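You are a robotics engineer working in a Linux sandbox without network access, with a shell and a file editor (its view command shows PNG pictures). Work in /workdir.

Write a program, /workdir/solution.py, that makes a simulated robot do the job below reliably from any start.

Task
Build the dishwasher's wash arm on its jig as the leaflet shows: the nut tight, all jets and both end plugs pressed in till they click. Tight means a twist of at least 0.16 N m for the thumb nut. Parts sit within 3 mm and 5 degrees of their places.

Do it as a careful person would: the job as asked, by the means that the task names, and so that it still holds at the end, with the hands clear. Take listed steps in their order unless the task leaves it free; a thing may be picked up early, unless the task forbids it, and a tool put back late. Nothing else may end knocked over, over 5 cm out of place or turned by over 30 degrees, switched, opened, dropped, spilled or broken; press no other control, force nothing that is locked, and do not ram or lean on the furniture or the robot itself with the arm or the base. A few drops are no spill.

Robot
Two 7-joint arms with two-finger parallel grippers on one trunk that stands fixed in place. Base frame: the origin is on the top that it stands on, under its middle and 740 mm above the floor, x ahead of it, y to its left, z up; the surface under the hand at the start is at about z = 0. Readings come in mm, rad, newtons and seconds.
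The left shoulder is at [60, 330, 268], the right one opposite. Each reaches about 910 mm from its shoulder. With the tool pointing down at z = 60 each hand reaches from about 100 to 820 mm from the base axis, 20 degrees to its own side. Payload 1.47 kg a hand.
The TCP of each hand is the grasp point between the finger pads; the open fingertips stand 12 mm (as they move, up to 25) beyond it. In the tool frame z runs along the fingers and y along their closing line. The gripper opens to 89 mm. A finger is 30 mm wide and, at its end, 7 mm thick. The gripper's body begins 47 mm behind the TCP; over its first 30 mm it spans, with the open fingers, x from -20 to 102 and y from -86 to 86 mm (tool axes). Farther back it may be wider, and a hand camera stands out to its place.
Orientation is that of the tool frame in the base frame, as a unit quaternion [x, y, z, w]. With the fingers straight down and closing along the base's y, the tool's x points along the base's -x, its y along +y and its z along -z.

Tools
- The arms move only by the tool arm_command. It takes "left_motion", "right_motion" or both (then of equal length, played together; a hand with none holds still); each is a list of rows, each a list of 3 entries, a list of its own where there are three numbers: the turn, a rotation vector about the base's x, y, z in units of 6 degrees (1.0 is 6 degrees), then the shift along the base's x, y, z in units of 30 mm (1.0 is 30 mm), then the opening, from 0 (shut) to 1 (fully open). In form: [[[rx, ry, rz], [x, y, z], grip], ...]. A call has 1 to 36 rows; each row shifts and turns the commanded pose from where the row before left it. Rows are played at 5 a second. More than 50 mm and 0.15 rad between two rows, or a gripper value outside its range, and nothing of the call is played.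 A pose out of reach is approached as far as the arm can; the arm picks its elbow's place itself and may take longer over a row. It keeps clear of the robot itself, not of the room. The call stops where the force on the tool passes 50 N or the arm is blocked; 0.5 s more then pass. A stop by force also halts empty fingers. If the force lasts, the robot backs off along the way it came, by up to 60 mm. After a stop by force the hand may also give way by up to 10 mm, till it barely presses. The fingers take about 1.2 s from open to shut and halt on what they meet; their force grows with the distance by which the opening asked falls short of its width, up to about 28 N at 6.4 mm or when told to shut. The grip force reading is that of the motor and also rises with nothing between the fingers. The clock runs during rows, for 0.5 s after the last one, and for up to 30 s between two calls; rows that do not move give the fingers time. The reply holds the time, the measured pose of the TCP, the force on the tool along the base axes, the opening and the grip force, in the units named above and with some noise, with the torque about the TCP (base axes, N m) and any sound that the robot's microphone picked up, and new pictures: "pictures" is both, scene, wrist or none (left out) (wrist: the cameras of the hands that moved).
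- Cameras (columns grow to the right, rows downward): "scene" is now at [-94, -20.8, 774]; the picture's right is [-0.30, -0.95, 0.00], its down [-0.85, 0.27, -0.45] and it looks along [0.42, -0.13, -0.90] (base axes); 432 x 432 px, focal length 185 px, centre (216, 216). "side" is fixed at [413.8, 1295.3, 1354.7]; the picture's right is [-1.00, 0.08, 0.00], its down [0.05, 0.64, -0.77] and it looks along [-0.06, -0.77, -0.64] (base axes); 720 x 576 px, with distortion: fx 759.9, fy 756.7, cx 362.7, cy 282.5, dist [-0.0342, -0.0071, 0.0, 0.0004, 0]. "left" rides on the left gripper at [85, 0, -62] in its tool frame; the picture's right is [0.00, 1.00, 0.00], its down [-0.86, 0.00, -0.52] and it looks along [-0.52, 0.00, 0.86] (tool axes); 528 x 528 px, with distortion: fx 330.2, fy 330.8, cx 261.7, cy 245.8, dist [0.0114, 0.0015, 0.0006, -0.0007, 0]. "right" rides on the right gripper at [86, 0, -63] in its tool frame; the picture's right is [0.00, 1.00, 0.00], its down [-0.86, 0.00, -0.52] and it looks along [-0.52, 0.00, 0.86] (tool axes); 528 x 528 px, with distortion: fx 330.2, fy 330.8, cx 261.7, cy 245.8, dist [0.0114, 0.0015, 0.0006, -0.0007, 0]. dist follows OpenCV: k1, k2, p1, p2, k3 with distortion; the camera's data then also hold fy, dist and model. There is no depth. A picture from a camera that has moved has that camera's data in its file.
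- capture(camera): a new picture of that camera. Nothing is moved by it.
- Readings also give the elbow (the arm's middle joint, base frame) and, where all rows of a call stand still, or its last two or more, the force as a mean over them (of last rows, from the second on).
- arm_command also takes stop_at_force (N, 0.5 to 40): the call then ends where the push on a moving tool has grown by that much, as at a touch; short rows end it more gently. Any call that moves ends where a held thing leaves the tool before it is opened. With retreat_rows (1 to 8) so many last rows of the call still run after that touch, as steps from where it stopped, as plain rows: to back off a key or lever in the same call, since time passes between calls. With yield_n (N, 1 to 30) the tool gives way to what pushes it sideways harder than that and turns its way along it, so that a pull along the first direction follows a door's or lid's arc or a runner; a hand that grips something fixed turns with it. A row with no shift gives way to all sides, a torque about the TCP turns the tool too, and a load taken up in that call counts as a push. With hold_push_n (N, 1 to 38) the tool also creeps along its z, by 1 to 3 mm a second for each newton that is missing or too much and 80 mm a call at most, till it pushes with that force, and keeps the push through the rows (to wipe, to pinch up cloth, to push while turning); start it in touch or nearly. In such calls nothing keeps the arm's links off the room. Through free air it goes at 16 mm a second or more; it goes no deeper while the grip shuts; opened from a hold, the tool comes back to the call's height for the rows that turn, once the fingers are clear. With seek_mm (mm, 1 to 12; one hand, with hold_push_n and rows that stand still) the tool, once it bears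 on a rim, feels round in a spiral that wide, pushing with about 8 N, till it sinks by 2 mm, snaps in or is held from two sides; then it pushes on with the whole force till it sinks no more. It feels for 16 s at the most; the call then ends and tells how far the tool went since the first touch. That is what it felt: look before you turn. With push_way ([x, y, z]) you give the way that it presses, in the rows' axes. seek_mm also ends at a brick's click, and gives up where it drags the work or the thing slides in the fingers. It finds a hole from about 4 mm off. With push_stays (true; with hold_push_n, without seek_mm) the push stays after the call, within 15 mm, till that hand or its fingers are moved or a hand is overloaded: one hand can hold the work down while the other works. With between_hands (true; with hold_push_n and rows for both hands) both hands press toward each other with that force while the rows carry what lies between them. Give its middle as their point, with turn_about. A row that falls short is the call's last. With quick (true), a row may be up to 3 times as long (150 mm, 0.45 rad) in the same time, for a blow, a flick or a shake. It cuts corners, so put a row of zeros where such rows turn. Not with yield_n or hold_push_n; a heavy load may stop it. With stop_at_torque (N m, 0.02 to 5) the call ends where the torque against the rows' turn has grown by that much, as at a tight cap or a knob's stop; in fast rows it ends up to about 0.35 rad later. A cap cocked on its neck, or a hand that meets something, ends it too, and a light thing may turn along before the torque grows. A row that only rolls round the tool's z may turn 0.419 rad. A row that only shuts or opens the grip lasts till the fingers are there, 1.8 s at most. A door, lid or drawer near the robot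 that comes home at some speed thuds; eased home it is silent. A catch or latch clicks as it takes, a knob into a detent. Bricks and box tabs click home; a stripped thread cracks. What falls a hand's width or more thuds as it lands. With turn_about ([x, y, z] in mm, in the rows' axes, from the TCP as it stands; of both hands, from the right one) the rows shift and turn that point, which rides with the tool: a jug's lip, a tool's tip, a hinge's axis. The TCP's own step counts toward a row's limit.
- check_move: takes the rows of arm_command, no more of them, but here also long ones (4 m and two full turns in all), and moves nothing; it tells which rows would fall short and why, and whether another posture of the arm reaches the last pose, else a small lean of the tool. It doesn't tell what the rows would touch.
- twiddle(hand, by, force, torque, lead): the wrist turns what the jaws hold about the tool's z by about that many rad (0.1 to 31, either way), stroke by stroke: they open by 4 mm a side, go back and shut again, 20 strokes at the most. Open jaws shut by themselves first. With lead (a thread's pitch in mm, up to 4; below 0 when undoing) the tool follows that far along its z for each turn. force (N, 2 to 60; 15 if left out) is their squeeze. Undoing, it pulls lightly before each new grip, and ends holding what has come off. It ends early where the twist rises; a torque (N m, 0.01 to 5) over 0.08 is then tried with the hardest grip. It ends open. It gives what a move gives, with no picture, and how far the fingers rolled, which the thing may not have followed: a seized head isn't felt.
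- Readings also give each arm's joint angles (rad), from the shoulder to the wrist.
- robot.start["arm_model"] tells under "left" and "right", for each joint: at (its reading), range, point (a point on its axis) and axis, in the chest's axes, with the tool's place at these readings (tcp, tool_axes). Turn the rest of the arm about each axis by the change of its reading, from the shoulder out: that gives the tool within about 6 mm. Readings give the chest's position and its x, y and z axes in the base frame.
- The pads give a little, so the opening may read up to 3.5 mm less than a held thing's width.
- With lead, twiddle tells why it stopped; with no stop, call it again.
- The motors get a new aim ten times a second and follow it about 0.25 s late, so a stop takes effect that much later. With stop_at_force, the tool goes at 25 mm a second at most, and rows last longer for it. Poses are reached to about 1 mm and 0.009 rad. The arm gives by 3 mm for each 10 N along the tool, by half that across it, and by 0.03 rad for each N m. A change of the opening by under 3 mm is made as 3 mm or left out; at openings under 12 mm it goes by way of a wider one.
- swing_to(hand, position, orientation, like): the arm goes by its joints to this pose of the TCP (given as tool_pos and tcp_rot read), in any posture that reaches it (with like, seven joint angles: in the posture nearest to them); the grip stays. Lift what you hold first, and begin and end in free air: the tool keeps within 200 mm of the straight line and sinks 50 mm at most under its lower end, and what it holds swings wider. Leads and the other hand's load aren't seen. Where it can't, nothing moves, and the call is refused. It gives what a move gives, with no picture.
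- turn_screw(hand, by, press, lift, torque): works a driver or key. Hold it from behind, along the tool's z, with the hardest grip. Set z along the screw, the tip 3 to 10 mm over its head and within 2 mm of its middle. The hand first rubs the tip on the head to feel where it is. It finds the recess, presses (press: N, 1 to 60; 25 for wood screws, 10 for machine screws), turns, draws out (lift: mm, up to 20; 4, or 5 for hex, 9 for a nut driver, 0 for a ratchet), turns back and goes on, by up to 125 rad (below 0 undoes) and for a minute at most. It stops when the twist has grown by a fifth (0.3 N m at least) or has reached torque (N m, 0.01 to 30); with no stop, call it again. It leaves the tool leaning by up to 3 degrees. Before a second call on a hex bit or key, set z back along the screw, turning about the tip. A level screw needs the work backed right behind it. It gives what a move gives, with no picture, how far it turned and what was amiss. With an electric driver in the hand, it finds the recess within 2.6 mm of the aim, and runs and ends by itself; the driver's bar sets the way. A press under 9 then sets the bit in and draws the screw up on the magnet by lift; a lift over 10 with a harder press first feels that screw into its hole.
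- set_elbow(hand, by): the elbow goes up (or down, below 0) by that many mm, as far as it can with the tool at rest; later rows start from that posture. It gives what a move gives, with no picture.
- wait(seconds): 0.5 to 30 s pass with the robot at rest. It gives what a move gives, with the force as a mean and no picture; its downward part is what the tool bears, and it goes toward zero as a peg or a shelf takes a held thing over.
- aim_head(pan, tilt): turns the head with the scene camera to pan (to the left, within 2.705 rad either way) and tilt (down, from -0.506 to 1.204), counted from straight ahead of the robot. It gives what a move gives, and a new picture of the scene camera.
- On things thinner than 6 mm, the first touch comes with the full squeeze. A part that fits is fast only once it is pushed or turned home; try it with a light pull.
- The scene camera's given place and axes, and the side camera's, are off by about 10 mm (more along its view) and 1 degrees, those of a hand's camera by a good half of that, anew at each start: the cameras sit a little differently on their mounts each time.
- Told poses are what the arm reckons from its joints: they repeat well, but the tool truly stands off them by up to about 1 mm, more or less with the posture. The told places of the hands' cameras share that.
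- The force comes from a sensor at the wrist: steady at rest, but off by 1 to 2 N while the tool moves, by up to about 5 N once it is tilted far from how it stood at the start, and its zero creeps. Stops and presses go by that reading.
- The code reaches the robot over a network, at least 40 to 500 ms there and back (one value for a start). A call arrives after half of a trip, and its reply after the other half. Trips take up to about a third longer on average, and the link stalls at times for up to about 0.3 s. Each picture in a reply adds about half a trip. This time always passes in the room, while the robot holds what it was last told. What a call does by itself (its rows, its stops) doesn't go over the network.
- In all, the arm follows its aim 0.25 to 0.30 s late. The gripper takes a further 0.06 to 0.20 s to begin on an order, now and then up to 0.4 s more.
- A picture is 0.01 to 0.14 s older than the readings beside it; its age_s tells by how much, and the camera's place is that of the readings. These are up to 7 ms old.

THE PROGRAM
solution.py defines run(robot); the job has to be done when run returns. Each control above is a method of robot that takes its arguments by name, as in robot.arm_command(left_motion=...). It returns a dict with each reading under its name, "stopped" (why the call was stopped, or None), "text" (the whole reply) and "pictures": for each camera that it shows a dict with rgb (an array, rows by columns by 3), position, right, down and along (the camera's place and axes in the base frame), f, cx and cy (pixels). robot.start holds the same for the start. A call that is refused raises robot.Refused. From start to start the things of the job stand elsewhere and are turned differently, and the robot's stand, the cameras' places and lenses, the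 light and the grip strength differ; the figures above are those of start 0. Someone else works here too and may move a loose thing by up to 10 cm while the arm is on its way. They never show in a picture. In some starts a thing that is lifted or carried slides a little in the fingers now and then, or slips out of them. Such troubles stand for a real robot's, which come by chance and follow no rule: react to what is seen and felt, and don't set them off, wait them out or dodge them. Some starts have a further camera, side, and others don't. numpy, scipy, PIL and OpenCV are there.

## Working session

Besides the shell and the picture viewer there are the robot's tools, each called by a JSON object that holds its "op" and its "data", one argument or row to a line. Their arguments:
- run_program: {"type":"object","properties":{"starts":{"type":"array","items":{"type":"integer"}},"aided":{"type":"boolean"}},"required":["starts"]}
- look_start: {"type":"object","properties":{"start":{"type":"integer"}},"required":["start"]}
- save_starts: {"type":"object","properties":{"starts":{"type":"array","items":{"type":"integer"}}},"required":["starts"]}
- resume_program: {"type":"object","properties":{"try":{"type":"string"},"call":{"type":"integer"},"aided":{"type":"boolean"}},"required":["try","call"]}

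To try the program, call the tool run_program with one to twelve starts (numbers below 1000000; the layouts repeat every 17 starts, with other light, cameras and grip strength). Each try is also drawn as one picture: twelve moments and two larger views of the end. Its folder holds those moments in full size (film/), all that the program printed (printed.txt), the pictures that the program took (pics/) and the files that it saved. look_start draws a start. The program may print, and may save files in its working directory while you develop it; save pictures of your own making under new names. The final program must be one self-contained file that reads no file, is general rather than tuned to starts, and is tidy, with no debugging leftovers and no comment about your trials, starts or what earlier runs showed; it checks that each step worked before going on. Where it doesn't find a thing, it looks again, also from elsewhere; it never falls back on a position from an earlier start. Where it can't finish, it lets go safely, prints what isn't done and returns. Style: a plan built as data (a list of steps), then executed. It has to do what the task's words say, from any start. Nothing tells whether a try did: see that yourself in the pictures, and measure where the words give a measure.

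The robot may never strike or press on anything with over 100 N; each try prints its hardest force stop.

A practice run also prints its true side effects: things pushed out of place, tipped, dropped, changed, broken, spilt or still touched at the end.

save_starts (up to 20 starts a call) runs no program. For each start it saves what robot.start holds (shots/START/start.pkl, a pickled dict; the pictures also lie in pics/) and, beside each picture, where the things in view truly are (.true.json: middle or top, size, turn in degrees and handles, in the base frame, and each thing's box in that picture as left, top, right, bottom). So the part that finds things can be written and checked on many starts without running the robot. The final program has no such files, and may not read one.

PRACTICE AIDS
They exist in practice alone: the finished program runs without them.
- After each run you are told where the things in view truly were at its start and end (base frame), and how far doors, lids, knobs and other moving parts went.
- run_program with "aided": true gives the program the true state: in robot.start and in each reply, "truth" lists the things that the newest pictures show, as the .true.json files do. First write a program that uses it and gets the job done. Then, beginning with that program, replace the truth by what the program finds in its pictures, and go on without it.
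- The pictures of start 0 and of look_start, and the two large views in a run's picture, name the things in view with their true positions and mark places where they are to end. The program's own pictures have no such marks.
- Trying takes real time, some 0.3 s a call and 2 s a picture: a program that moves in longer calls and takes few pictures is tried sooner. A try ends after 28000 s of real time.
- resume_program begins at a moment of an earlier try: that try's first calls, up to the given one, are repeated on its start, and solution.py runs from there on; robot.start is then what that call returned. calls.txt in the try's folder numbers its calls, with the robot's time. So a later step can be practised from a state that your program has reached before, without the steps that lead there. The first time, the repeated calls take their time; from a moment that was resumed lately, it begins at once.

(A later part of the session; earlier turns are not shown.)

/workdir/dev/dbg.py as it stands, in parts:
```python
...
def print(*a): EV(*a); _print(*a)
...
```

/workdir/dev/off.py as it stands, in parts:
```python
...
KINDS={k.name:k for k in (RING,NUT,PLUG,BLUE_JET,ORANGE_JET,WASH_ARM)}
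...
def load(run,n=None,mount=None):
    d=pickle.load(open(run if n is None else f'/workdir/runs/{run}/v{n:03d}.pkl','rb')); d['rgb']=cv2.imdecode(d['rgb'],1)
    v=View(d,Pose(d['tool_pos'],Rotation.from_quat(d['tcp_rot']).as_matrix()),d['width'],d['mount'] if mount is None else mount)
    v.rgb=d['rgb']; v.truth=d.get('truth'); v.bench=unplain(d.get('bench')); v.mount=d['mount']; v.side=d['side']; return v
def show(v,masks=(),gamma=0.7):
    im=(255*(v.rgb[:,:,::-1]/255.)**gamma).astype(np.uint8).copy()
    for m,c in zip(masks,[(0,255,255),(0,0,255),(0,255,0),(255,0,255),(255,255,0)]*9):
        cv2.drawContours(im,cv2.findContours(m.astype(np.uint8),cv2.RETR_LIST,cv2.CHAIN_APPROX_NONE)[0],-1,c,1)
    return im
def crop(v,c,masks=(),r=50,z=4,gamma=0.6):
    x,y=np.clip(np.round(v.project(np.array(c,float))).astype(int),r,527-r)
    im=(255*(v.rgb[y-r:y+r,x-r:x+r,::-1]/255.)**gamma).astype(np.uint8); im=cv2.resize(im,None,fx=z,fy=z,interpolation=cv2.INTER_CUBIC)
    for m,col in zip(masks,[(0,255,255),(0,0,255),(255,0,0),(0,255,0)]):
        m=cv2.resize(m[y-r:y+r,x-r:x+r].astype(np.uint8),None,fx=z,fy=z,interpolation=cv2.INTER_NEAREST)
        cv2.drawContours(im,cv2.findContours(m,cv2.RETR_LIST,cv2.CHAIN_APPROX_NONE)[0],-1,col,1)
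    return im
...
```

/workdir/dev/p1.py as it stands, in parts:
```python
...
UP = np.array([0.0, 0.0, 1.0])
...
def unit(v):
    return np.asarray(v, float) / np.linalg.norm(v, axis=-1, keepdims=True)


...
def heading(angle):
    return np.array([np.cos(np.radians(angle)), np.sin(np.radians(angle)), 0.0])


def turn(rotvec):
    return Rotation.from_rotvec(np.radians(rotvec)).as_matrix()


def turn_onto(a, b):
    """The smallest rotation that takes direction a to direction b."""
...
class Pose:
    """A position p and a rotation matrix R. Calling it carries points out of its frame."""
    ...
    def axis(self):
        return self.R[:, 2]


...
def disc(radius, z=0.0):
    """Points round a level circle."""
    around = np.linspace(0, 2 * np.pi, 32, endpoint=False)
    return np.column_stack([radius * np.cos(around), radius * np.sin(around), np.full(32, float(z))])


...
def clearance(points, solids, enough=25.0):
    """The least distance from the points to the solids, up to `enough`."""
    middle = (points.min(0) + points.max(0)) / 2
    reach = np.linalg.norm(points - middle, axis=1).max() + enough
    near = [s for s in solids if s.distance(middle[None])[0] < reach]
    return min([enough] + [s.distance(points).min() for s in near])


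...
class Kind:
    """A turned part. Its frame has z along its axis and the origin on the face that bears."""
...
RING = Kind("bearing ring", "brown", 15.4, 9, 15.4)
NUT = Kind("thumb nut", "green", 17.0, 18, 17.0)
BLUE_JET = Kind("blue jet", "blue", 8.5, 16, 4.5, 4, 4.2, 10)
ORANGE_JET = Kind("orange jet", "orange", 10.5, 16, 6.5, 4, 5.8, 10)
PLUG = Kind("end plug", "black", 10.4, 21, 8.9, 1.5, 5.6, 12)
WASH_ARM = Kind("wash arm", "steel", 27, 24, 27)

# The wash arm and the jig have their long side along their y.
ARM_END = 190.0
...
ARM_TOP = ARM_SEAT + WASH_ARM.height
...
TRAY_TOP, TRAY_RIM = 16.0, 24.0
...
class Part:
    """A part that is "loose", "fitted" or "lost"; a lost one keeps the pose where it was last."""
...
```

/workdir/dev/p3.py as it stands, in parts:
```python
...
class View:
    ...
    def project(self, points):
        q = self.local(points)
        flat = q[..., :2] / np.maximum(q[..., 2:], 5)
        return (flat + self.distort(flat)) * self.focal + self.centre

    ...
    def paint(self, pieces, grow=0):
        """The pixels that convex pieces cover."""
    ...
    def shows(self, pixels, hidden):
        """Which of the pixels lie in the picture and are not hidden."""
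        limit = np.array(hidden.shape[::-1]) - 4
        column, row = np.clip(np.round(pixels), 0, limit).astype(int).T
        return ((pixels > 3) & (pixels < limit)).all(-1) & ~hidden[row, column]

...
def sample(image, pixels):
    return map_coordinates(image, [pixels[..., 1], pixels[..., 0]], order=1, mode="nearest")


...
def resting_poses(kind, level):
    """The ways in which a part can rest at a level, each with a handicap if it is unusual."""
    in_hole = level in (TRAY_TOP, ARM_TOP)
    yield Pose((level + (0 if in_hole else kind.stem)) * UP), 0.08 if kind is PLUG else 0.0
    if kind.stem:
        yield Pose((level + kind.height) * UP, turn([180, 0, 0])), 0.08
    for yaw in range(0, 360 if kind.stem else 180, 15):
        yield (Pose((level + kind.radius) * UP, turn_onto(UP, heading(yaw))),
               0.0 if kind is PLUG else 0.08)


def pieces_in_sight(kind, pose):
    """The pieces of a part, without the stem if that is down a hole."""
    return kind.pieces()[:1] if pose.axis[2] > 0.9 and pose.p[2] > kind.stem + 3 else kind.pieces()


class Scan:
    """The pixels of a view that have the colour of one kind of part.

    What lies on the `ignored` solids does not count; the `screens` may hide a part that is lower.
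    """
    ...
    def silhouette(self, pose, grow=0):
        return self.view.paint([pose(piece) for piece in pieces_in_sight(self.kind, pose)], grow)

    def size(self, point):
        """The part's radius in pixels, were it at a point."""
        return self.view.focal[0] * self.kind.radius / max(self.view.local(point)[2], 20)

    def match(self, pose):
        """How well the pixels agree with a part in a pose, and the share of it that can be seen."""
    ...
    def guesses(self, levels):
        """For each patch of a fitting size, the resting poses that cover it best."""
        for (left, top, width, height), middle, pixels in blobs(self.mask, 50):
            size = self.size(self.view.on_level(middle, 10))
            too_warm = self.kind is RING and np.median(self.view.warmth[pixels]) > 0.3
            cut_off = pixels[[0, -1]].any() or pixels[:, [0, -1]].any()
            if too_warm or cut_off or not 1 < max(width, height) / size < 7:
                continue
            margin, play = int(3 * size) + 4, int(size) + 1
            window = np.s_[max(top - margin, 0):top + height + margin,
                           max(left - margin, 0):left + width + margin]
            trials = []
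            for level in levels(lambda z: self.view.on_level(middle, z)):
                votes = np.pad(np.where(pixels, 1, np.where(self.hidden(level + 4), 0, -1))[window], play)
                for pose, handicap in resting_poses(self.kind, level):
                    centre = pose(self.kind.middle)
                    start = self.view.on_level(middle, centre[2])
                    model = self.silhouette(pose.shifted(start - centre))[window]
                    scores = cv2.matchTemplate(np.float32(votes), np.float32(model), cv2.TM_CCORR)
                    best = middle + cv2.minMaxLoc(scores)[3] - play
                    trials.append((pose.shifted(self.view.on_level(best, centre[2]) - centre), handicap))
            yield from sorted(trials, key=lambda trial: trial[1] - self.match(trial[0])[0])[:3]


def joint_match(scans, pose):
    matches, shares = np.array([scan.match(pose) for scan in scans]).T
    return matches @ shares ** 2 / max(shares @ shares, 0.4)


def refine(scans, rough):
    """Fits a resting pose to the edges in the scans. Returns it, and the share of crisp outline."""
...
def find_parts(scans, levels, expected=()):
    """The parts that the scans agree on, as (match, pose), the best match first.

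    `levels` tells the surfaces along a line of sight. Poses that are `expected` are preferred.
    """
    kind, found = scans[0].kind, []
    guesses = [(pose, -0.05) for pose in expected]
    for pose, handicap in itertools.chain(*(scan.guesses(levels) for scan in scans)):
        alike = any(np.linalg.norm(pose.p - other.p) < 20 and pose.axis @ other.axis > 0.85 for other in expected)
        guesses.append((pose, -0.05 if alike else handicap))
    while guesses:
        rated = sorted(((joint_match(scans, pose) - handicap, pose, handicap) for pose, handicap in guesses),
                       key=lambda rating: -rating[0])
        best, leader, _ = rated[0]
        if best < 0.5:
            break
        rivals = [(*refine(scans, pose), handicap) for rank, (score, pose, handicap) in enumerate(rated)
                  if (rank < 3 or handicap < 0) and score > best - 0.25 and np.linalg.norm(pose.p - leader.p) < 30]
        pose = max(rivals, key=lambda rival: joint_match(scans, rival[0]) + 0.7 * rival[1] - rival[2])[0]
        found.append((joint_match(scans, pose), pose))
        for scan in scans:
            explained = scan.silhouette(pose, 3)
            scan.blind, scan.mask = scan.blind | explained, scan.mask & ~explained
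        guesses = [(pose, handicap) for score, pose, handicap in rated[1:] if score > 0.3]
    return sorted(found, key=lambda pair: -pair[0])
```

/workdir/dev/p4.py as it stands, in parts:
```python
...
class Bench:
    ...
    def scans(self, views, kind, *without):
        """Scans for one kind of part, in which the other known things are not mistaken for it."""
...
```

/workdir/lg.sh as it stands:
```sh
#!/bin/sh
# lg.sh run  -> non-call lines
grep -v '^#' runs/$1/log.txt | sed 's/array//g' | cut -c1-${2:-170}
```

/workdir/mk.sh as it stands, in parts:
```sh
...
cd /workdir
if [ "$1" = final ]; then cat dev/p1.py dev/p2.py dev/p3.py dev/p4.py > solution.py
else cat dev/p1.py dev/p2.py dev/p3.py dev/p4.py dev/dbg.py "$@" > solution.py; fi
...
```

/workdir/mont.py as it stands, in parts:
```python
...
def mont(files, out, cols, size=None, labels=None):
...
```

```bash
cd /workdir; ./lg.sh 018_start41 150 | sed -n '/== blue jet at 112/,$p' | grep -v "^found" | head -32; tail -12 runs/018_start41/log.txt | cut -c1-200
```

```text
== blue jet at 112 mm cpu 16
sight blue jet [ 386.1 -517.9   16. ] ax[0. 0. 1.] d[-0.8 -0.3  0. ] err[-0.9  0.1  0. ] tilt0 yaw-90.0
gripped blue jet  [ 386.1 -517.9   16. ] ax [0. 0. 1.] tool [-179.7    0.3    0.1] w 17.2
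!! INJECTED drop of blue jet at [ 303.2 -486.7   83.2]
!! blue jet at 112 mm: the blue jet slipped out
sight blue jet [ 304.5 -476.2   10. ] ax[0. 0. 1.] d[  1.5  10.4 -45.9] err[-0.5  0.8  4. ] tilt90 yaw174.0
sight blue jet [ 303.9 -480.5    8.5] ax[0.1 1.  0. ] d[-0.6 -4.3 -1.5] err[-0.8 -0.5 -0.5] tilt90 yaw174.0
sight blue jet [ 304.2 -479.6    8.5] ax[0.1 1.  0. ] d[0.3 0.9 0. ] err[-0.5  0.4 -0.5] tilt90 yaw174.0
gripped blue jet upset [ 304.2 -479.6    8.5] ax [0.1 1.  0. ] tool [83.8  0.1 -0.1] w 17.2
sight blue jet [240.1 131.3   8.5] ax[-0.4 -0.9 -0. ] d[-0.8 -0.7  0. ] err[-1.   0.5  0.5] tilt90 yaw-22.0
gripped blue jet upset [240.1 131.3   8.5] ax [-0.4 -0.9 -0. ] tool [-111.3  -60.    -0.1] w 16.9
sight blue jet [ 431.2 -517.    16. ] ax[0. 0. 1.] d[ 0.1  1.  -0. ] err[ 0.2  1.  -0. ] tilt0 yaw-90.0
gripped blue jet  [ 431.2 -517.    16. ] ax [0. 0. 1.] tool [90.1  0.   0.2] w 17.2
== blue jet at 77 mm cpu 24
sight blue jet [ 299.5 -517.9   16. ] ax[0. 0. 1.] d[ 1.1 -0.8  0. ] err[0.5 0.1 0. ] tilt0 yaw-90.0
gripped blue jet  [ 299.5 -517.9   16. ] ax [0. 0. 1.] tool [ 0.2 -0.1  0. ] w 17.2
== blue jet at 42 mm cpu 25
sight blue jet [ 387.8 -560.9   16. ] ax[0. 0. 1.] d[1.  0.9 0. ] err[0.8 1.1 0. ] tilt0 yaw-90.0
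gripped blue jet  [ 387.8 -560.9   16. ] ax [0. 0. 1.] tool [30.1 -0.3 -0.1] w 17.2
!! INJECTED drop of blue jet at [ 455.3 -432.8   83.1]
!! blue jet at 42 mm: the blue jet slipped out
sight blue jet [ 429.4 -482.7    8.5] ax[0.1 1.  0. ] d[-26.  -50.  -47.3] err[-0.2  0.3 -0.5] tilt90 yaw-8.0
sight blue jet [ 429.6 -482.9    8.5] ax[0.2 1.  0. ] d[ 0.2 -0.2  0. ] err[ 0.1  0.1 -0.5] tilt90 yaw-8.0
sight blue jet [ 430.  -482.9    8.5] ax[0.2 1.  0. ] d[ 0.4 -0.   0. ] err[ 0.5  0.1 -0.5] tilt90 yaw-8.0
gripped blue jet upset [ 430.  -482.9    8.5] ax [0.2 1.  0. ] tool [-99.  -25.2   0.1] w 16.9
!! blue jet at 42 mm: there is no place to put the blue jet
!! blue jet at 42 mm: there is no place to put the blue jet
!! blue jet at 42 mm: there is no place to put the blue jet
!! blue jet at 42 mm: there is no place to put the blue jet
!! blue jet at 42 mm: there is no place to put the blue jet
!! blue jet at 42 mm: there is no place to put the blue jet
!! blue jet at 42 mm: there is no place to put the blue jet
#350 646.4 r arm_c n2  p[ 430.6 -478.1   77.2] a[-99.  -25.2   0.1] F[ 0.4 -0.1 -0.4] w16.9 j[-0.8  0.2  0.2  2.3  0.5  0.9 -2.3] e[ 137. -389.  550.]
!! blue jet at 42 mm: there is no place to put the blue jet
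#351 648.1 r arm_c n2  p[ 430.6 -478.1   77.2] a[-99.  -25.2   0.1] F[ 0.5 -0.2 -0.4] w16.9 j[-0.8  0.2  0.2  2.3  0.5  0.9 -2.3] e[ 137. -389.  550.]
!! blue jet at 42 mm: there is no place to put the blue jet
#352 649.9 r arm_c n2  p[ 430.6 -478.1   77.2] a[-99.  -25.2   0.1] F[ 0.5 -0.2 -0.5] w16.9 j[-0.8  0.2  0.2  2.3  0.5  0.9 -2.3] e[ 137. -389.  550.]
!! blue jet at 42 mm: there is no place to put the blue jet
#353 651.7 r arm_c n2  p[ 430.6 -478.1   77.2] a[-99.  -25.2   0.1] F[ 0.5  0.  -0.5] w16.9 j[-0.8  0.2  0.2  2.3  0.5  0.9 -2.3] e[ 137. -389.  550.]
!! blue jet at 42 mm: there is no place to put the blue jet
#354 653.5 r arm_c n2  p[ 430.6 -478.1   77.2] a[-99.  -25.2   0.1] F[ 0.6 -0.1 -0.5] w16.9 j[-0.8  0.2  0.2  2.3  0.5  0.9 -2.3] e[ 137. -389.  550.]
#356 661.8 r arm_c n34  p[ 480.1 -500.4  340.1] a[90.2 -0.1 -0.2] F[ 0.8 -0.2 -0.5] w16.9 j[-0.8 -0.1  0.4  1.8  0.   1.4  1.2] e[  88. -331.  564.]
#357 663.2 r swing n0  p[ 479.9 -500.1  339.7] a[90.2 -0.1 -0.2] F[ 1.1  0.1 -0.3] w16.9 j[-0.5 -0.1  0.1  1.8  0.   1.4  1.2] e[  85. -336.  565.]
!! Not done: blue jet at 42 mm, blue jet at -42 mm, blue jet at -77 mm, blue jet at -112 mm, orange jet at 152 mm, orange jet at -152 mm, end plug at 190 mm, end plug at -190 mm
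```

```bash
cd /workdir
./lg.sh 018_start40 140 | sed -n '/== blue jet at -42/,/== orange/p' | grep -v "^found" | sed 's/blue jet//g; s/  */ /g'; ./lg.sh 018_start43 140 | sed -n '/== blue jet at 77/,/== blue jet at 42/p' | grep -v "^found"| sed 's/blue jet//g; s/  */ /g'
```

```text
== at -42 mm cpu 22
sight [ 388.2 -562.4 16. ] ax[0. 0. 1.] d[0.9 0.1 0. ] err[ 1.2 -0.4 0. ] tilt0 yaw-90.0
gripped [ 388.2 -562.4 16. ] ax [0. 0. 1.] tool [29.9 -0.3 -0.1] w 17.1
!! INJECTED drop of at [ 456.6 -461.3 83.9]
!! at -42 mm: the slipped out
sight [ 481.4 -434.3 16. ] ax[ 0. -0. -1.] d[ 24.5 26.6 -40.6] err[0.4 0.7 0. ] tilt180 yaw-18.0
sight [ 481.4 -435.4 16. ] ax[ 0. -0. -1.] d[ 0. -1.1 0. ] err[ 0.4 -0.4 0. ] tilt180 yaw-18.0
sight [ 481.4 -435.7 16. ] ax[ 0. -0. -1.] d[-0. -0.3 0. ] err[ 0.4 -0.7 0. ] tilt180 yaw-18.0
!! at -42 mm: the fingers missed the 
sight None
!! at -42 mm: the is not where it was
sight [ 452.9 -349.8 10. ] ax[0. 0. 1.] d[-28.6 85.9 -6. ] err[ 0.9 -3.8 0. ] tilt180 yaw-15.0
sight [ 452.8 -346.9 16. ] ax[ 0. -0. -1.] d[-0.1 2.9 6. ] err[ 0.8 -0.9 0. ] tilt180 yaw-15.0
sight [ 452.8 -347. 16. ] ax[ 0. -0. -1.] d[-0. -0.1 0. ] err[ 0.8 -1. 0. ] tilt180 yaw-15.0
gripped upset [ 452.8 -347. 16. ] ax [ 0. -0. -1.] tool [-30. -0.1 0.2] w 16.8
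sight [420.5 31.5 16. ] ax[ 0. 0. -1.] d[-0.1 0.9 0. ] err[1.5 0.6 0. ] tilt180 yaw-15.0
gripped upset [420.5 31.5 16. ] ax [ 0. 0. -1.] tool [-165.4 -59.9 -0.2] w 17.1
sight [417.3 34.1 16. ] ax[ 0. -0. -1.] d[-5.5 3.1 7.5] err[-1.7 0.1 4. ] tilt90 yaw-75.0
!! at -42 mm: the has moved
sight [417.4 34.1 16. ] ax[ 0. -0. -1.] d[ 0.2 0. -0. ] err[-1.6 0.1 4. ] tilt90 yaw-75.0
gripped upset [417.4 34.1 16. ] ax [-0. -0. -1.] tool [-164.8 -60. 0.2] w 17.1
sight [418.6 30.9 10. ] ax[0. 0. 1.] d[-4.7 -0.4 1.5] err[2.6 0.9 0. ] tilt0 yaw-112.0
!! at -42 mm: the has moved
sight [417.4 30.7 10. ] ax[0. 0. 1.] d[-1.1 -0.2 0. ] err[1.4 0.7 0. ] tilt0 yaw-112.0
gripped [417.4 30.7 10. ] ax [-0. -0. 1.] tool [90. -0. 0.] w 17.1
!! INJECTED drop of at [455.7 30.7 82.7]
!! at -42 mm: the slipped out
sight [425.3 8.6 10. ] ax[0. 0. 1.] d[-30.4 -22.3 -45.3] err[3.3 0.6 0. ] tilt180 yaw-11.0
sight [423.3 8.5 16. ] ax[ 0. -0. -1.] d[-2. -0.1 6. ] err[1.3 0.5 0. ] tilt180 yaw-11.0
sight [423.1 8.4 16. ] ax[ 0. -0. -1.] d[-0.2 -0.1 0. ] err[1.1 0.4 0. ] tilt180 yaw-11.0
gripped upset [423.1 8.4 16. ] ax [ 0. -0. -1.] tool [74.8 0.1 -0.1] w 17.1
sight [400.7 52.5 16. ] ax[ 0. -0. -1.] d[ 0.3 1.4 -0. ] 
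gripped upset [400.7 52.5 16. ] ax [ 0. -0. -1.] tool [-149.9 -60.1 0.1] w 17.1
sight [396.3 73.9 16. ] ax[ 0. -0. -1.] d[-5.9 1.5 7.6] err[-1.7 -1.1 4. ] tilt90 yaw-60.0
!! at -42 mm: the has moved
sight [396.6 74.1 16. ] ax[ 0. -0. -1.] d[0.3 0.2 0. ] err[-1.4 -0.9 4. ] tilt90 yaw-60.0
gripped upset [396.6 74.1 16. ] ax [ 0. 0. -1.] tool [-149.8 -60. 0.2] w 16.8
sight [397.1 69.9 10. ] ax[0. 0. 1.] d[-4.8 -1.9 1.6] err[2.1 0.9 0. ] tilt0 yaw-75.0
!! at -42 mm: the has moved
sight [ 343.4 -562.2 16. ] ax[0. 0. 1.] d[0.2 0.3 0. ] err[ 0.4 -0.2 0. ] tilt0 yaw-90.0
gripped [ 343.4 -562.2 16. ] ax [0. 0. 1.] tool [89.7 -0.2 -0. ] w 17.1
== at -77 mm cpu 41
sight [396.3 69.3 10. ] ax[0. 0. 1.] d[-0.8 -0.5 0. ] err[ 1.3 0.3 -0. ] tilt0 yaw-75.0
gripped [396.3 69.3 10. ] ax [0. 0. 1.] tool [90. -0. 0.2] w 16.8
!! INJECTED drop of at [455.4 69.1 82.7]
!! at -77 mm: the slipped out
sight [494.5 66.4 10. ] ax[0. 0. 1.] d[ 39.1 -2.8 -45.3] err[1.5 0.4 0. ] tilt180 yaw-108.0
sight [493.9 66.5 16. ] ax[ 0. -0. -1.] d[-0.6 0.1 6. ] err[0.9 0.5 0. ] tilt180 yaw-108.0
sight [494.2 66.7 16. ] ax[ 0. -0. -1.] d[0.3 0.1 0. ] err[1.2 0.7 0. ] tilt180 yaw-108.0
gripped upset [494.2 66.7 16. ] ax [ 0. -0. -1.] tool [179.6 -59.7 -0.5] w 16.8
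sight [280.6 113.4 10. ] ax[0. 0. 1.] d[-2. 3.3 1.5] err[1.6 0.4 4. ] tilt90 yaw-91.0
!! at -77 mm: the has moved
sight [ 299.6 -561.8 16. ] ax[0. 0. 1.] d[0.5 0.6 0. ] err[0.6 0.2 0. ] tilt0 yaw-90.0
gripped [ 299.6 -561.8 16. ] ax [0. 0. 1.] tool [90.3 0.1 -0.1] w 17.1
== at -112 mm cpu 59
sight [283.1 114. 8.5] ax[-1. 0. 0.] d[ 2.5 0.6 -1.5] err[ 1.1 1.1 -0.5] tilt90 yaw-91.0
!! at -112 mm: the has moved
sight [282.7 113.3 8.5] ax[-1. 0. -0.] d[-0.4 -0.7 0. ] err[ 0.7 0.4 -0.5] tilt90 yaw-91.0
gripped upset [282.7 113.3 8.5] ax [-1. 0. -0.] tool [179. -0. 0.3] w 17.1
sight [237.8 136.4 8.5] ax[-0.3 -0.9 0. ] d[-3. 3.1 0. ] err[ 1.7 1.6 -0.5] tilt90 yaw-21.0
gripped upset [237.8 136.4 8.5] ax [-0.3 -0.9 0. ] tool [-109.8 -59.9 0. ] w 16.8
sight [239.5 133. 10. ] ax[0. 0. 1.] d[ 0.3 2. -0. ] err[0.5 1. 0. ] tilt0 yaw27.0
gripped [239.5 133. 10. ] ax [-0. -0. 1.] tool [104.8 0. 0.2] w 16.8
== orange jet at 152 mm cpu 63
== at 77 mm cpu 16
sight [ 431. -466.9 16. ] ax[0. 0. 1.] d[-0.3 0.6 -0. ] err[ 0. 1.1 -0. ] tilt0 yaw-90.0
gripped [ 431. -466.9 16. ] ax [0. 0. 1.] tool [90.2 0.2 -0. ] w 17.2
!! INJECTED drop of at [ 448.2 -224.5 83.3]
!! at 77 mm: the slipped out
sight [ 447.7 -223.7 10. ] ax[0. 0. 1.] d[ -0.5 0.6 -46.1] err[-1.3 1.3 0. ] tilt0 yaw-91.0
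sight [ 448.2 -224.6 10. ] ax[0. 0. 1.] d[ 0.6 -0.9 0. ] err[-0.8 0.4 0. ] tilt0 yaw-91.0
sight [ 451. -225.5 16. ] ax[ 0. -0. -1.] d[ 2.7 -0.8 6. ] err[ 2. -0.5 0. ] tilt0 yaw-91.0
!! at 77 mm: the has moved
sight [ 450.1 -223.6 16. ] ax[ 0. 0. -1.] d[-0.9 1.9 0. ] err[1.1 1.4 0. ] tilt0 yaw-91.0
gripped upset [ 450.1 -223.6 16. ] ax [ 0. 0. -1.] tool [30.1 -0.1 -0.2] w 17.2
sight [399.7 79.3 16. ] ax[ 0. -0. -1.] d[ 0.3 -0.7 -0. ] err[ 1.7 0.3 -0. ] tilt0 yaw-115.0
gripped upset [399.7 79.3 16. ] ax [ 0. -0. -1.] tool [ 0. -0.1 0.2] w 17.2
sight [334.6 139.9 10. ] ax[0. 0. 1.] d[-2.8 -1.1 -6. ] err[-0.4 -1.1 0. ] tilt0 yaw-114.0
!! at 77 mm: the has moved
sight [ 298.7 -466.9 16. ] ax[0. 0. 1.] d[-0.5 -0.8 0. ] err[-0.3 1.1 0. ] tilt0 yaw-90.0
gripped [ 298.7 -466.9 16. ] ax [0. 0. 1.] tool [-179.8 -0. 0. ] w 17.2
== at 42 mm cpu 26
```

```bash
cd /workdir; cat > dev/t8.py <<'E'
exec(open('/workdir/dev/off.py').read())
import re
# views in which a single-view sighting of a jet disagreed with the true tilt
cases=[]
for run in sorted(glob.glob('/workdir/runs/'+sys.argv[1])):
    caps=[]
    for l in open(run+'/log.txt'):
        m=re.match(r'#(\d+) capture',l)
        if m: caps.append(int(m[1]))
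        m=re.match(r'found (\w+ jet) (\d)',l)
        if m: nv=int(m[2])
        m=re.match(r'sight (\w+ jet) \[(.*?)\] ax\[(.*?)\] .*tilt(\d+)',l)
        if m:
            p,ax=[np.array(x.split(),float) for x in (m[2],m[3])]; tilt=int(m[4])
            if abs(np.degrees(np.arccos(np.clip(ax[2],-1,1)))-tilt)>40: cases.append((run,caps[-1],m[1],p,ax,tilt,nv))
ims=[];lab=[]
for run,n,name,p,ax,tilt,nv in cases:
    v=load(f'{run}/v{n:03d}.pkl'); k=KINDS[name]; sc=Scan(v,k,[],[])
    pose=Pose(p,turn_onto(UP,unit(ax))); r=int(sc.size(p)*3.2)
    ims.append(crop(v,pose(k.middle),[sc.mask,sc.silhouette(pose)],r,max(1,240//(2*r)))[:,:,::-1].copy()[:,:,::-1]); lab.append(f'{run[-2:]} {n} t{tilt} z{ax[2]:.0f} n{nv}')
print(len(cases)); mont(ims,'v/a.png',6,200,lab)
E
python3 dev/t8.py '018*'; cat mont.py
```

```text
22
import sys, cv2, numpy as np
def mont(files, out, cols, size=None, labels=None):
    ims=[cv2.imread(f) if isinstance(f,str) else f for f in files]
    if size: ims=[cv2.resize(i,(size,int(size*i.shape[0]/i.shape[1])),interpolation=cv2.INTER_AREA if size<i.shape[1] else cv2.INTER_CUBIC) for i in ims]
    h=max(i.shape[0] for i in ims); w=max(i.shape[1] for i in ims)
    rows=(len(ims)+cols-1)//cols
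    M=np.zeros((rows*h,cols*w,3),np.uint8)
    for k,i in enumerate(ims):
        r,c=divmod(k,cols); M[r*h:r*h+i.shape[0],c*w:c*w+i.shape[1]]=i
        if labels: cv2.putText(M,str(labels[k]),(c*w+4,r*h+16),0,0.55,(0,255,255),2)
    cv2.imwrite(out,M)
if __name__=='__main__':
    import os
    mont(sys.argv[4:],sys.argv[1],int(sys.argv[2]),int(sys.argv[3]),[os.path.basename(f)[:-4] for f in sys.argv[4:]])
```

View /workdir/v/a.png

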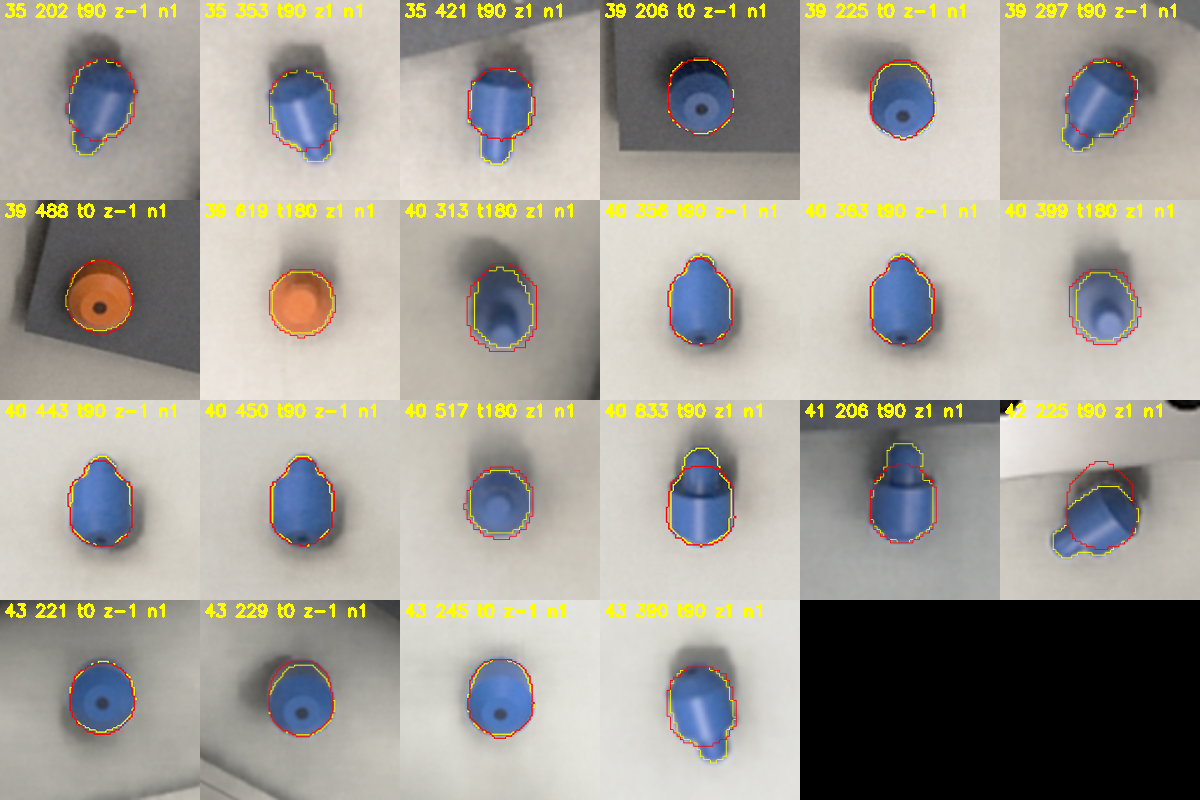

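```bash
cd /workdir; cat > dev/t9.py <<'E'
exec(open('/workdir/dev/off.py').read())
from multiprocessing import Pool
def one(f):
    v=load(f); out=[]
    for t in v.truth or []:
        k=KINDS.get(t['name'])
        if k not in (BLUE_JET,ORANGE_JET) or not v.bench.tray: continue
        c=np.array(t['centre'],float)
        if abs(c[2]-19)<1.5 and t['tilt']<5 and clearance(c[None],v.bench.tray)<6 or abs(c[2]-66)<1.5 and t['tilt']<5: continue
        px=v.project(c)
        if not v.shows(px[None],v.paint(v.gripper,22))[0] or px.min()<40 or px.max()>488 or np.linalg.norm(c-v.camera.p)>330: continue
        b=v.bench; mine=[p for p in b.parts if p.kind is k and p.state=='loose' and np.linalg.norm(p.middle-c)<18]
        res=[(m,p) for m,p in find_parts(b.scans([v],k,*mine),b.levels) if np.linalg.norm(p(k.middle)-c)<25]
        if not res: out.append((f,t['tilt'],None,0,0)); continue
        m,p=res[0]; out.append((f,t['tilt'],round(np.degrees(np.arccos(np.clip(p.axis[2],-1,1)))),round(m,2),round(np.linalg.norm(p(k.middle)-c),1)))
    return out
fs=sorted(glob.glob('/workdir/runs/'+sys.argv[1]+'/v*.pkl'))
with Pool(8) as P: R=sum(P.map(one,fs),[])
bad=[r for r in R if r[2] is None or abs(r[1]-r[2])>40 or r[4]>4]
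print(len(R),'views; bad',len(bad),'median err',np.median([r[4] for r in R]))
for r in bad[:int(sys.argv[2])]: print(r[0][14:],*r[1:])
E
nproc; time python3 dev/t9.py '01[678]*' 0
python3 - <<'E'
def sub(f,a,b):
    s=open(f).read(); assert s.count(a)==1,(f,a,s.count(a)); open(f,'w').write(s.replace(a,b))
sub('dev/p3.py','''    in_hole = level in (TRAY_TOP, ARM_TOP)
    yield Pose((level + (0 if in_hole else kind.stem)) * UP), 0.08 if kind is PLUG else 0.0
    if kind.stem:
        yield Pose((level + kind.height) * UP, turn([180, 0, 0])), 0.08
    for yaw in range(0, 360 if kind.stem else 180, 15):
        yield (Pose((level + kind.radius) * UP, turn_onto(UP, heading(yaw))),
               0.0 if kind is PLUG else 0.08)
''','''    in_hole = level in (TRAY_TOP, ARM_TOP)
    poses = [Pose((level + (0 if in_hole else kind.stem)) * UP)]
    if kind.stem:
        poses.append(Pose((level + kind.height) * UP, turn([180, 0, 0])))
    poses += [Pose((level + kind.radius) * UP, turn_onto(UP, heading(yaw)))
              for yaw in range(0, 360 if kind.stem else 180, 15)]
    return [(pose, 0.08 * (Part(kind, pose).upset and kind not in JETS)) for pose in poses]


def stance(pose):
    """1 for a part that stands upright, 0 for one that lies, -1 for one that is upside down."""
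    return round(pose.axis[2])


def best_of_each_stance(ranked, count):
    """The first few of each stance from a list whose entries begin with a pose."""
    return [entry for kind in (1, 0, -1) for entry in [e for e in ranked if stance(e[0]) == kind][:count]]
''')
sub('dev/p3.py','''            yield from sorted(trials, key=lambda trial: trial[1] - self.match(trial[0])[0])[:3]
''','''            yield from best_of_each_stance(sorted(trials, key=lambda trial: -self.match(trial[0])[0]), 2)

    def nozzle(self, pose):
        """Between -1 and 1: whether a jet's dark nozzle shows where it should; 0 if it cannot show."""
        view, top = self.view, pose * Pose(self.kind.height * UP)
        facing = unit(view.camera.p - top.p) @ pose.axis
        if self.kind not in JETS or facing < 0.4 or self.match(pose)[1] < 0.7:
            return 0.0
        darkest = sample(view.light, view.project(top(np.concatenate([disc(0.5), disc(1.2)])))).min()
        return np.clip(3 - 8 * darkest / np.median(sample(view.light, view.project(top(disc(3.3))))) + 3.6, -1, 1)
''')
sub('dev/p3.py','''        rated = sorted(((joint_match(scans, pose) - handicap, pose, handicap) for pose, handicap in guesses),
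                       key=lambda rating: -rating[0])
        best, leader, _ = rated[0]
        if best < 0.5:
            break
        rivals = [(*refine(scans, pose), handicap) for rank, (score, pose, handicap) in enumerate(rated)
                  if (rank < 3 or handicap < 0) and score > best - 0.25 and np.linalg.norm(pose.p - leader.p) < 30]
        pose = max(rivals, key=lambda rival: joint_match(scans, rival[0]) + 0.7 * rival[1] - rival[2])[0]
''','''        rated = sorted(((pose, handicap, joint_match(scans, pose) - handicap) for pose, handicap in guesses),
                       key=lambda rating: -rating[2])
        leader, _, best = rated[0]
        if best < 0.5:
            break
        close = [r for r in rated if r[2] > best - 0.25 and np.linalg.norm(r[0].p - leader.p) < 30]
        rivals = []
        for rough, handicap, _ in best_of_each_stance(close, 2):
            pose, crisp = refine(scans, rough)
            nozzle = np.mean([scan.nozzle(pose) for scan in scans])
            rivals.append((joint_match(scans, pose) + 0.7 * crisp + 0.15 * nozzle - handicap, pose))
        pose = max(rivals, key=lambda rival: rival[0])[1]
''')
sub('dev/p3.py','''        guesses = [(pose, handicap) for score, pose, handicap in rated[1:] if score > 0.3]''','''        guesses = [(pose, handicap) for pose, handicap, score in rated[1:] if score > 0.3]''')
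sub('dev/p3.py','np.clip(3 - 8 * darkest / np.median(sample(view.light, view.project(top(disc(3.3))))) + 3.6, -1, 1)','np.clip(10 * (0.83 - darkest / np.median(sample(view.light, view.project(top(disc(3.3)))))), -1, 1)')
sub('dev/p1.py','''WASH_ARM = Kind("wash arm", "steel", 27, 24, 27)
''','''WASH_ARM = Kind("wash arm", "steel", 27, 24, 27)
JETS = (BLUE_JET, ORANGE_JET)
''')
E
time python3 dev/t9.py '01[678]*' 40
```

```text
2
231 views; bad 75 median err 1.5
231 views; bad 34 median err 1.3
016_start35/v293.pkl 180 0 0.59 2.1
017_start35/v1024.pkl 90 180 0.83 5.2
017_start35/v1082.pkl 90 180 0.83 5.1
017_start35/v1111.pkl 90 180 0.84 5.1
017_start35/v1335.pkl 90 180 0.84 5.1
017_start35/v1367.pkl 90 180 0.83 5.0
017_start35/v1469.pkl 90 180 0.83 5.0
017_start35/v1559.pkl 90 180 0.83 5.1
017_start35/v334.pkl 90 180 0.84 5.2
017_start35/v364.pkl 90 180 0.83 5.2
017_start35/v480.pkl 90 180 0.83 5.1
017_start35/v539.pkl 90 180 0.84 5.2
017_start35/v774.pkl 90 180 0.84 5.1
017_start35/v818.pkl 90 180 0.83 5.1
017_start35/v832.pkl 90 180 0.83 5.2
018_start35/v202.pkl 90 180 0.84 4.9
018_start35/v357.pkl 90 180 0.84 5.5
018_start35/v421.pkl 90 180 0.79 5.0
018_start35/v425.pkl 90 180 0.84 4.8
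018_start39/v297.pkl 90 180 0.81 5.4
018_start39/v355.pkl 0 0 0.88 4.2
018_start39/v541.pkl 90 180 0.83 5.2
018_start40/v356.pkl 90 180 0.93 4.4
018_start40/v363.pkl 90 180 0.92 4.3
018_start40/v410.pkl 180 0 0.8 2.2
018_start40/v443.pkl 90 180 0.92 4.5
018_start40/v450.pkl 90 180 0.93 4.3
018_start40/v833.pkl 90 180 0.82 4.1
018_start40/v874.pkl 90 180 0.82 4.1
018_start42/v298.pkl 90 180 0.91 7.6
018_start43/v221.pkl 0 180 0.93 2.0
018_start43/v390.pkl 90 180 0.82 5.5
018_start43/v393.pkl 90 180 0.84 5.1
018_start43/v416.pkl 90 180 0.9 7.6
real	0m39.244s
user	1m12.253s
sys	0m4.272s

real	0m41.041s
user	1m16.648s
sys	0m4.062s
```

```bash
cd /workdir; cat > dev/t10.py <<'E'
exec(open('/workdir/dev/off.py').read())
ims=[]
for f in sys.argv[1:]:
    v=load(f'/workdir/runs/{f}.pkl'); b=v.bench
    t=min([t for t in v.truth if 'jet' in t['name'] and abs(t['centre'][2]-19)>1.5 and abs(t['centre'][2]-66)>1.5],key=lambda t:np.linalg.norm(v.project(np.array(t['centre'],float))-260)); k=KINDS[t['name']]; c=np.array(t['centre'],float)
    mine=[p for p in b.parts if p.kind is k and p.state=='loose' and np.linalg.norm(p.middle-c)<18]
    sc=b.scans([v],k,*mine)[0]; print(f,t['tilt'],t['yaw'],c); seen=set()
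    for pose,h in sc.guesses(b.levels):
        if np.linalg.norm(pose.p-c)<30:
            p,cr=refine([sc],pose); print('  ',pose.axis,'m %.2f -> %.2f crisp %.2f noz %.2f'%(sc.match(pose)[0],sc.match(p)[0],cr,sc.nozzle(p)),p(k.middle)-c)
            if stance(p) not in seen: seen.add(stance(p)); ims.append(crop(v,c,[sc.mask,sc.silhouette(p)],int(sc.size(c)*3.2),3))
mont(ims,'v/a.png',6,200)
E
python3 dev/t10.py 018_start35/v357 018_start40/v356 018_start43/v221 018_start42/v298
```

```text
018_start35/v357 90 -97.0 [ 281. -117.    9.]
   [0. 0. 1.] m 0.83 -> 0.81 crisp 0.45 noz -1.00 [ 6.05 -0.13  4.  ]
   [1. 0. 0.] m 0.84 -> 0.86 crisp 0.49 noz 0.00 [ 0.08  1.12 -0.5 ]
   [ 0.97 -0.26  0.  ] m 0.84 -> 0.86 crisp 0.48 noz 0.00 [ 0.06  1.12 -0.5 ]
   [ 0. -0. -1.] m 0.85 -> 0.84 crisp 0.61 noz 0.00 [3.8 0.6 4. ]
018_start40/v356 90 -75.0 [419.  34.   9.]
   [0. 0. 1.] m 0.85 -> 0.85 crisp 0.21 noz -0.98 [-5.18 -0.94  4.  ]
   [-0.97 -0.26  0.  ] m 0.89 -> 0.89 crisp 0.37 noz 1.00 [ 1.5   1.04 -0.5 ]
   [-0.87 -0.5  -0.  ] m 0.82 -> 0.88 crisp 0.37 noz 1.00 [ 1.5  1.1 -0.5]
   [ 0. -0. -1.] m 0.92 -> 0.93 crisp 0.61 noz 0.00 [-1.74  0.08  4.  ]
018_start43/v221 0 -91.0 [ 449. -225.   13.]
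   [0. 0. 1.] m 0.92 -> 0.91 crisp 0.44 noz 1.00 [ 0.55 -0.11  0.  ]
   [-0.5   0.87 -0.  ] m 0.74 -> 0.73 crisp 0.19 noz 0.00 [ 4.43 -4.02 -4.5 ]
   [-0.97  0.26  0.  ] m 0.74 -> 0.72 crisp 0.20 noz 0.00 [ 6.53 -1.55 -4.5 ]
   [ 0. -0. -1.] m 0.96 -> 0.93 crisp 0.64 noz 0.00 [ 1.97 -0.47  0.  ]
018_start42/v298 90 -33.0 [342. 109.   8.]
   [0. 0. 1.] m 0.84 -> 0.81 crisp 0.14 noz -1.00 [-5.82 -7.47  5.  ]
   [-0.5  -0.87  0.  ] m 0.87 -> 0.86 crisp 0.37 noz 1.00 [-2.11 -1.73  0.5 ]
   [-0.71 -0.71 -0.  ] m 0.81 -> 0.86 crisp 0.34 noz 1.00 [-2.04 -1.68  0.5 ]
   [ 0. -0. -1.] m 0.91 -> 0.91 crisp 0.58 noz 0.00 [-3.8  -4.24  5.  ]
```

```bash
cd /workdir; sed -i 's/if stance(p) not in seen:/if stance(p)==0 and stance(p) not in seen:/; s/int(sc.size(c)\*3.2),3)/int(sc.size(c)*2.4),5)/; s/mont(ims,.v\/a.png.,6,200)/mont(ims,"v\/a.png",4,280)/' dev/t10.py; python3 dev/t10.py 018_start35/v357 018_start40/v356 018_start40/v833 018_start39/v541 >/dev/null
```

```text
(no output)
```

View /workdir/v/a.png

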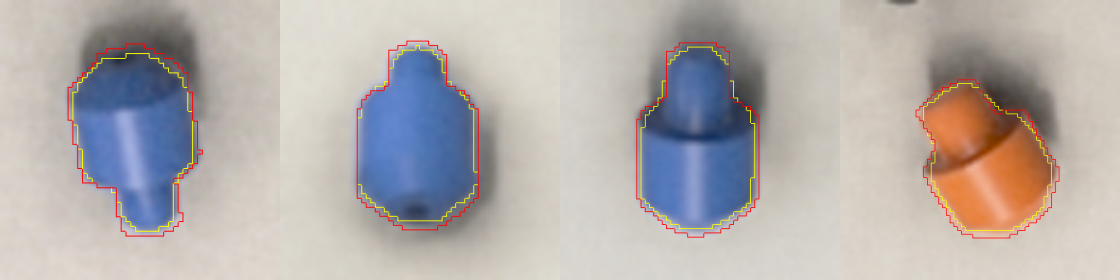

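```bash
cd /workdir; cat > dev/t11.py <<'E'
exec(open('/workdir/dev/off.py').read())
from multiprocessing import Pool
AG=[]
_fo=fit_outline
def fit_outline(*a,**k):
    r=_fo(*a,**k); AG.append(r[1]); return r
def one(f):
    v=load(f); out=[]; b=v.bench
    if not b.jig or not v.mount.any(): return out
    rng=np.random.default_rng(0)
    for t in v.truth or []:
        k=KINDS.get(t['name'])
        if k in (None,WASH_ARM) or (k in JETS and not b.tray): continue
        c=np.array(t['centre'],float)
        if k in JETS and t['tilt']<5 and (abs(c[2]-66)<1.5 or abs(c[2]-19)<1.5 and hash(str(c)+f)%12): continue
        if k not in JETS and c[2]>30: continue
        px=v.project(c)
        if not v.shows(px[None],v.paint(v.gripper,22))[0] or px.min()<40 or px.max()>488 or np.linalg.norm(c-v.camera.p)>(330 if k in JETS else 260): continue
        mine=[p for p in b.parts if p.kind is k and p.state=='loose' and np.linalg.norm(p.middle-c)<18]
        sc=b.scans([v],k,*mine)[0]; riv=[]
        for pose,h in sc.guesses(b.levels):
            if np.linalg.norm(pose(k.middle)-c)<25 and sc.match(pose)[0]>0.5:
                p,cr=refine([sc],pose); riv.append((np.linalg.norm(p(k.middle)-c),stance(p),sc.match(p)[0],cr,AG[-1],sc.nozzle(p),h))
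        want=0 if k is PLUG and t['tilt']<30 else round(np.cos(np.radians(t['tilt'])))
        if k in (RING,NUT): want=abs(want)
        if riv: out.append((f[14:],k.name,want,np.array(riv)))
    return out
fs=sorted(glob.glob('/workdir/runs/01[678]*/v*.pkl')); fs=[f for f in fs if '017_start35' not in f or int(f.split('/v')[-1][:-4])<500]
with Pool(2) as P: R=sum(P.map(one,fs),[])
pickle.dump(R,open('/tmp/riv.pkl','wb'))
E
time python3 dev/t11.py; cat > dev/t12.py <<'E'
import pickle,numpy as np,itertools
R=pickle.load(open('/tmp/riv.pkl','rb'))
def bad(kinds,w):
    out=[]
    for f,k,want,r in R:
        if k in kinds:
            b=r[np.argmax(r[:,2:]@np.array([1,*w,-1]))]
            if b[1]!=want or b[0]>4: out.append((f,want,b.round(2)))
    return out
for kinds in (('blue jet','orange jet'),('bearing ring',),('thumb nut',),('end plug',)):
    print(kinds,sum(r[1] in kinds for r in R))
    for cr in (0,0.2,0.4,0.7): print('  crisp',cr,[len(bad(kinds,(cr,ag,0.15))) for ag in (0,0.2,0.4,0.7,1,2)])
E
python3 dev/t12.py
```

```text
('blue jet', 'orange jet') 218
  crisp 0 [4, 4, 4, 7, 9, 12]
  crisp 0.2 [9, 6, 6, 8, 10, 13]
  crisp 0.4 [17, 12, 12, 10, 10, 13]
  crisp 0.7 [25, 21, 20, 17, 17, 13]
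('bearing ring',) 76
  crisp 0 [0, 0, 0, 0, 0, 0]
  crisp 0.2 [0, 0, 0, 0, 0, 0]
  crisp 0.4 [0, 0, 0, 0, 0, 0]
  crisp 0.7 [0, 0, 0, 0, 0, 0]
('thumb nut',) 45
  crisp 0 [0, 0, 0, 0, 1, 4]
  crisp 0.2 [0, 0, 0, 0, 0, 3]
  crisp 0.4 [0, 0, 0, 0, 0, 2]
  crisp 0.7 [0, 0, 0, 0, 0, 1]
('end plug',) 194
  crisp 0 [8, 8, 8, 8, 8, 13]
  crisp 0.2 [4, 4, 4, 6, 7, 8]
  crisp 0.4 [4, 4, 5, 5, 5, 7]
  crisp 0.7 [4, 5, 5, 5, 5, 6]
real	1m9.513s
user	2m8.771s
sys	0m2.860s
```

```bash
cd /workdir; cat >> dev/t12.py <<'E'
np.set_printoptions(precision=2,suppress=True)
for b in bad(('blue jet','orange jet'),(0,0,0.15))+bad(('end plug',),(0.5,0,0.15)): print(*b)
E
python3 dev/t12.py | tail -8
```

```text
018_start35/v202.pkl 0 [ 4.87 -1.    0.84  0.83  1.    0.    0.  ]
018_start35/v425.pkl 0 [ 4.76 -1.    0.84  0.61  0.97  0.    0.  ]
018_start39/v355.pkl 1 [4.23 1.   0.88 0.52 0.94 1.   0.  ]
018_start40/v410.pkl -1 [2.16 1.   0.8  0.46 1.   0.21 0.  ]
016_start29/v149.pkl 0 [9.07 0.   0.82 0.2  0.22 0.   0.  ]
017_start29/v040.pkl 0 [5.72 0.   0.69 0.32 0.62 0.   0.  ]
017_start36/v075.pkl 0 [5.29 0.   0.84 0.34 0.77 0.   0.  ]
018_start43/v416.pkl 0 [4.09 0.   0.92 0.69 0.78 0.   0.  ]
```

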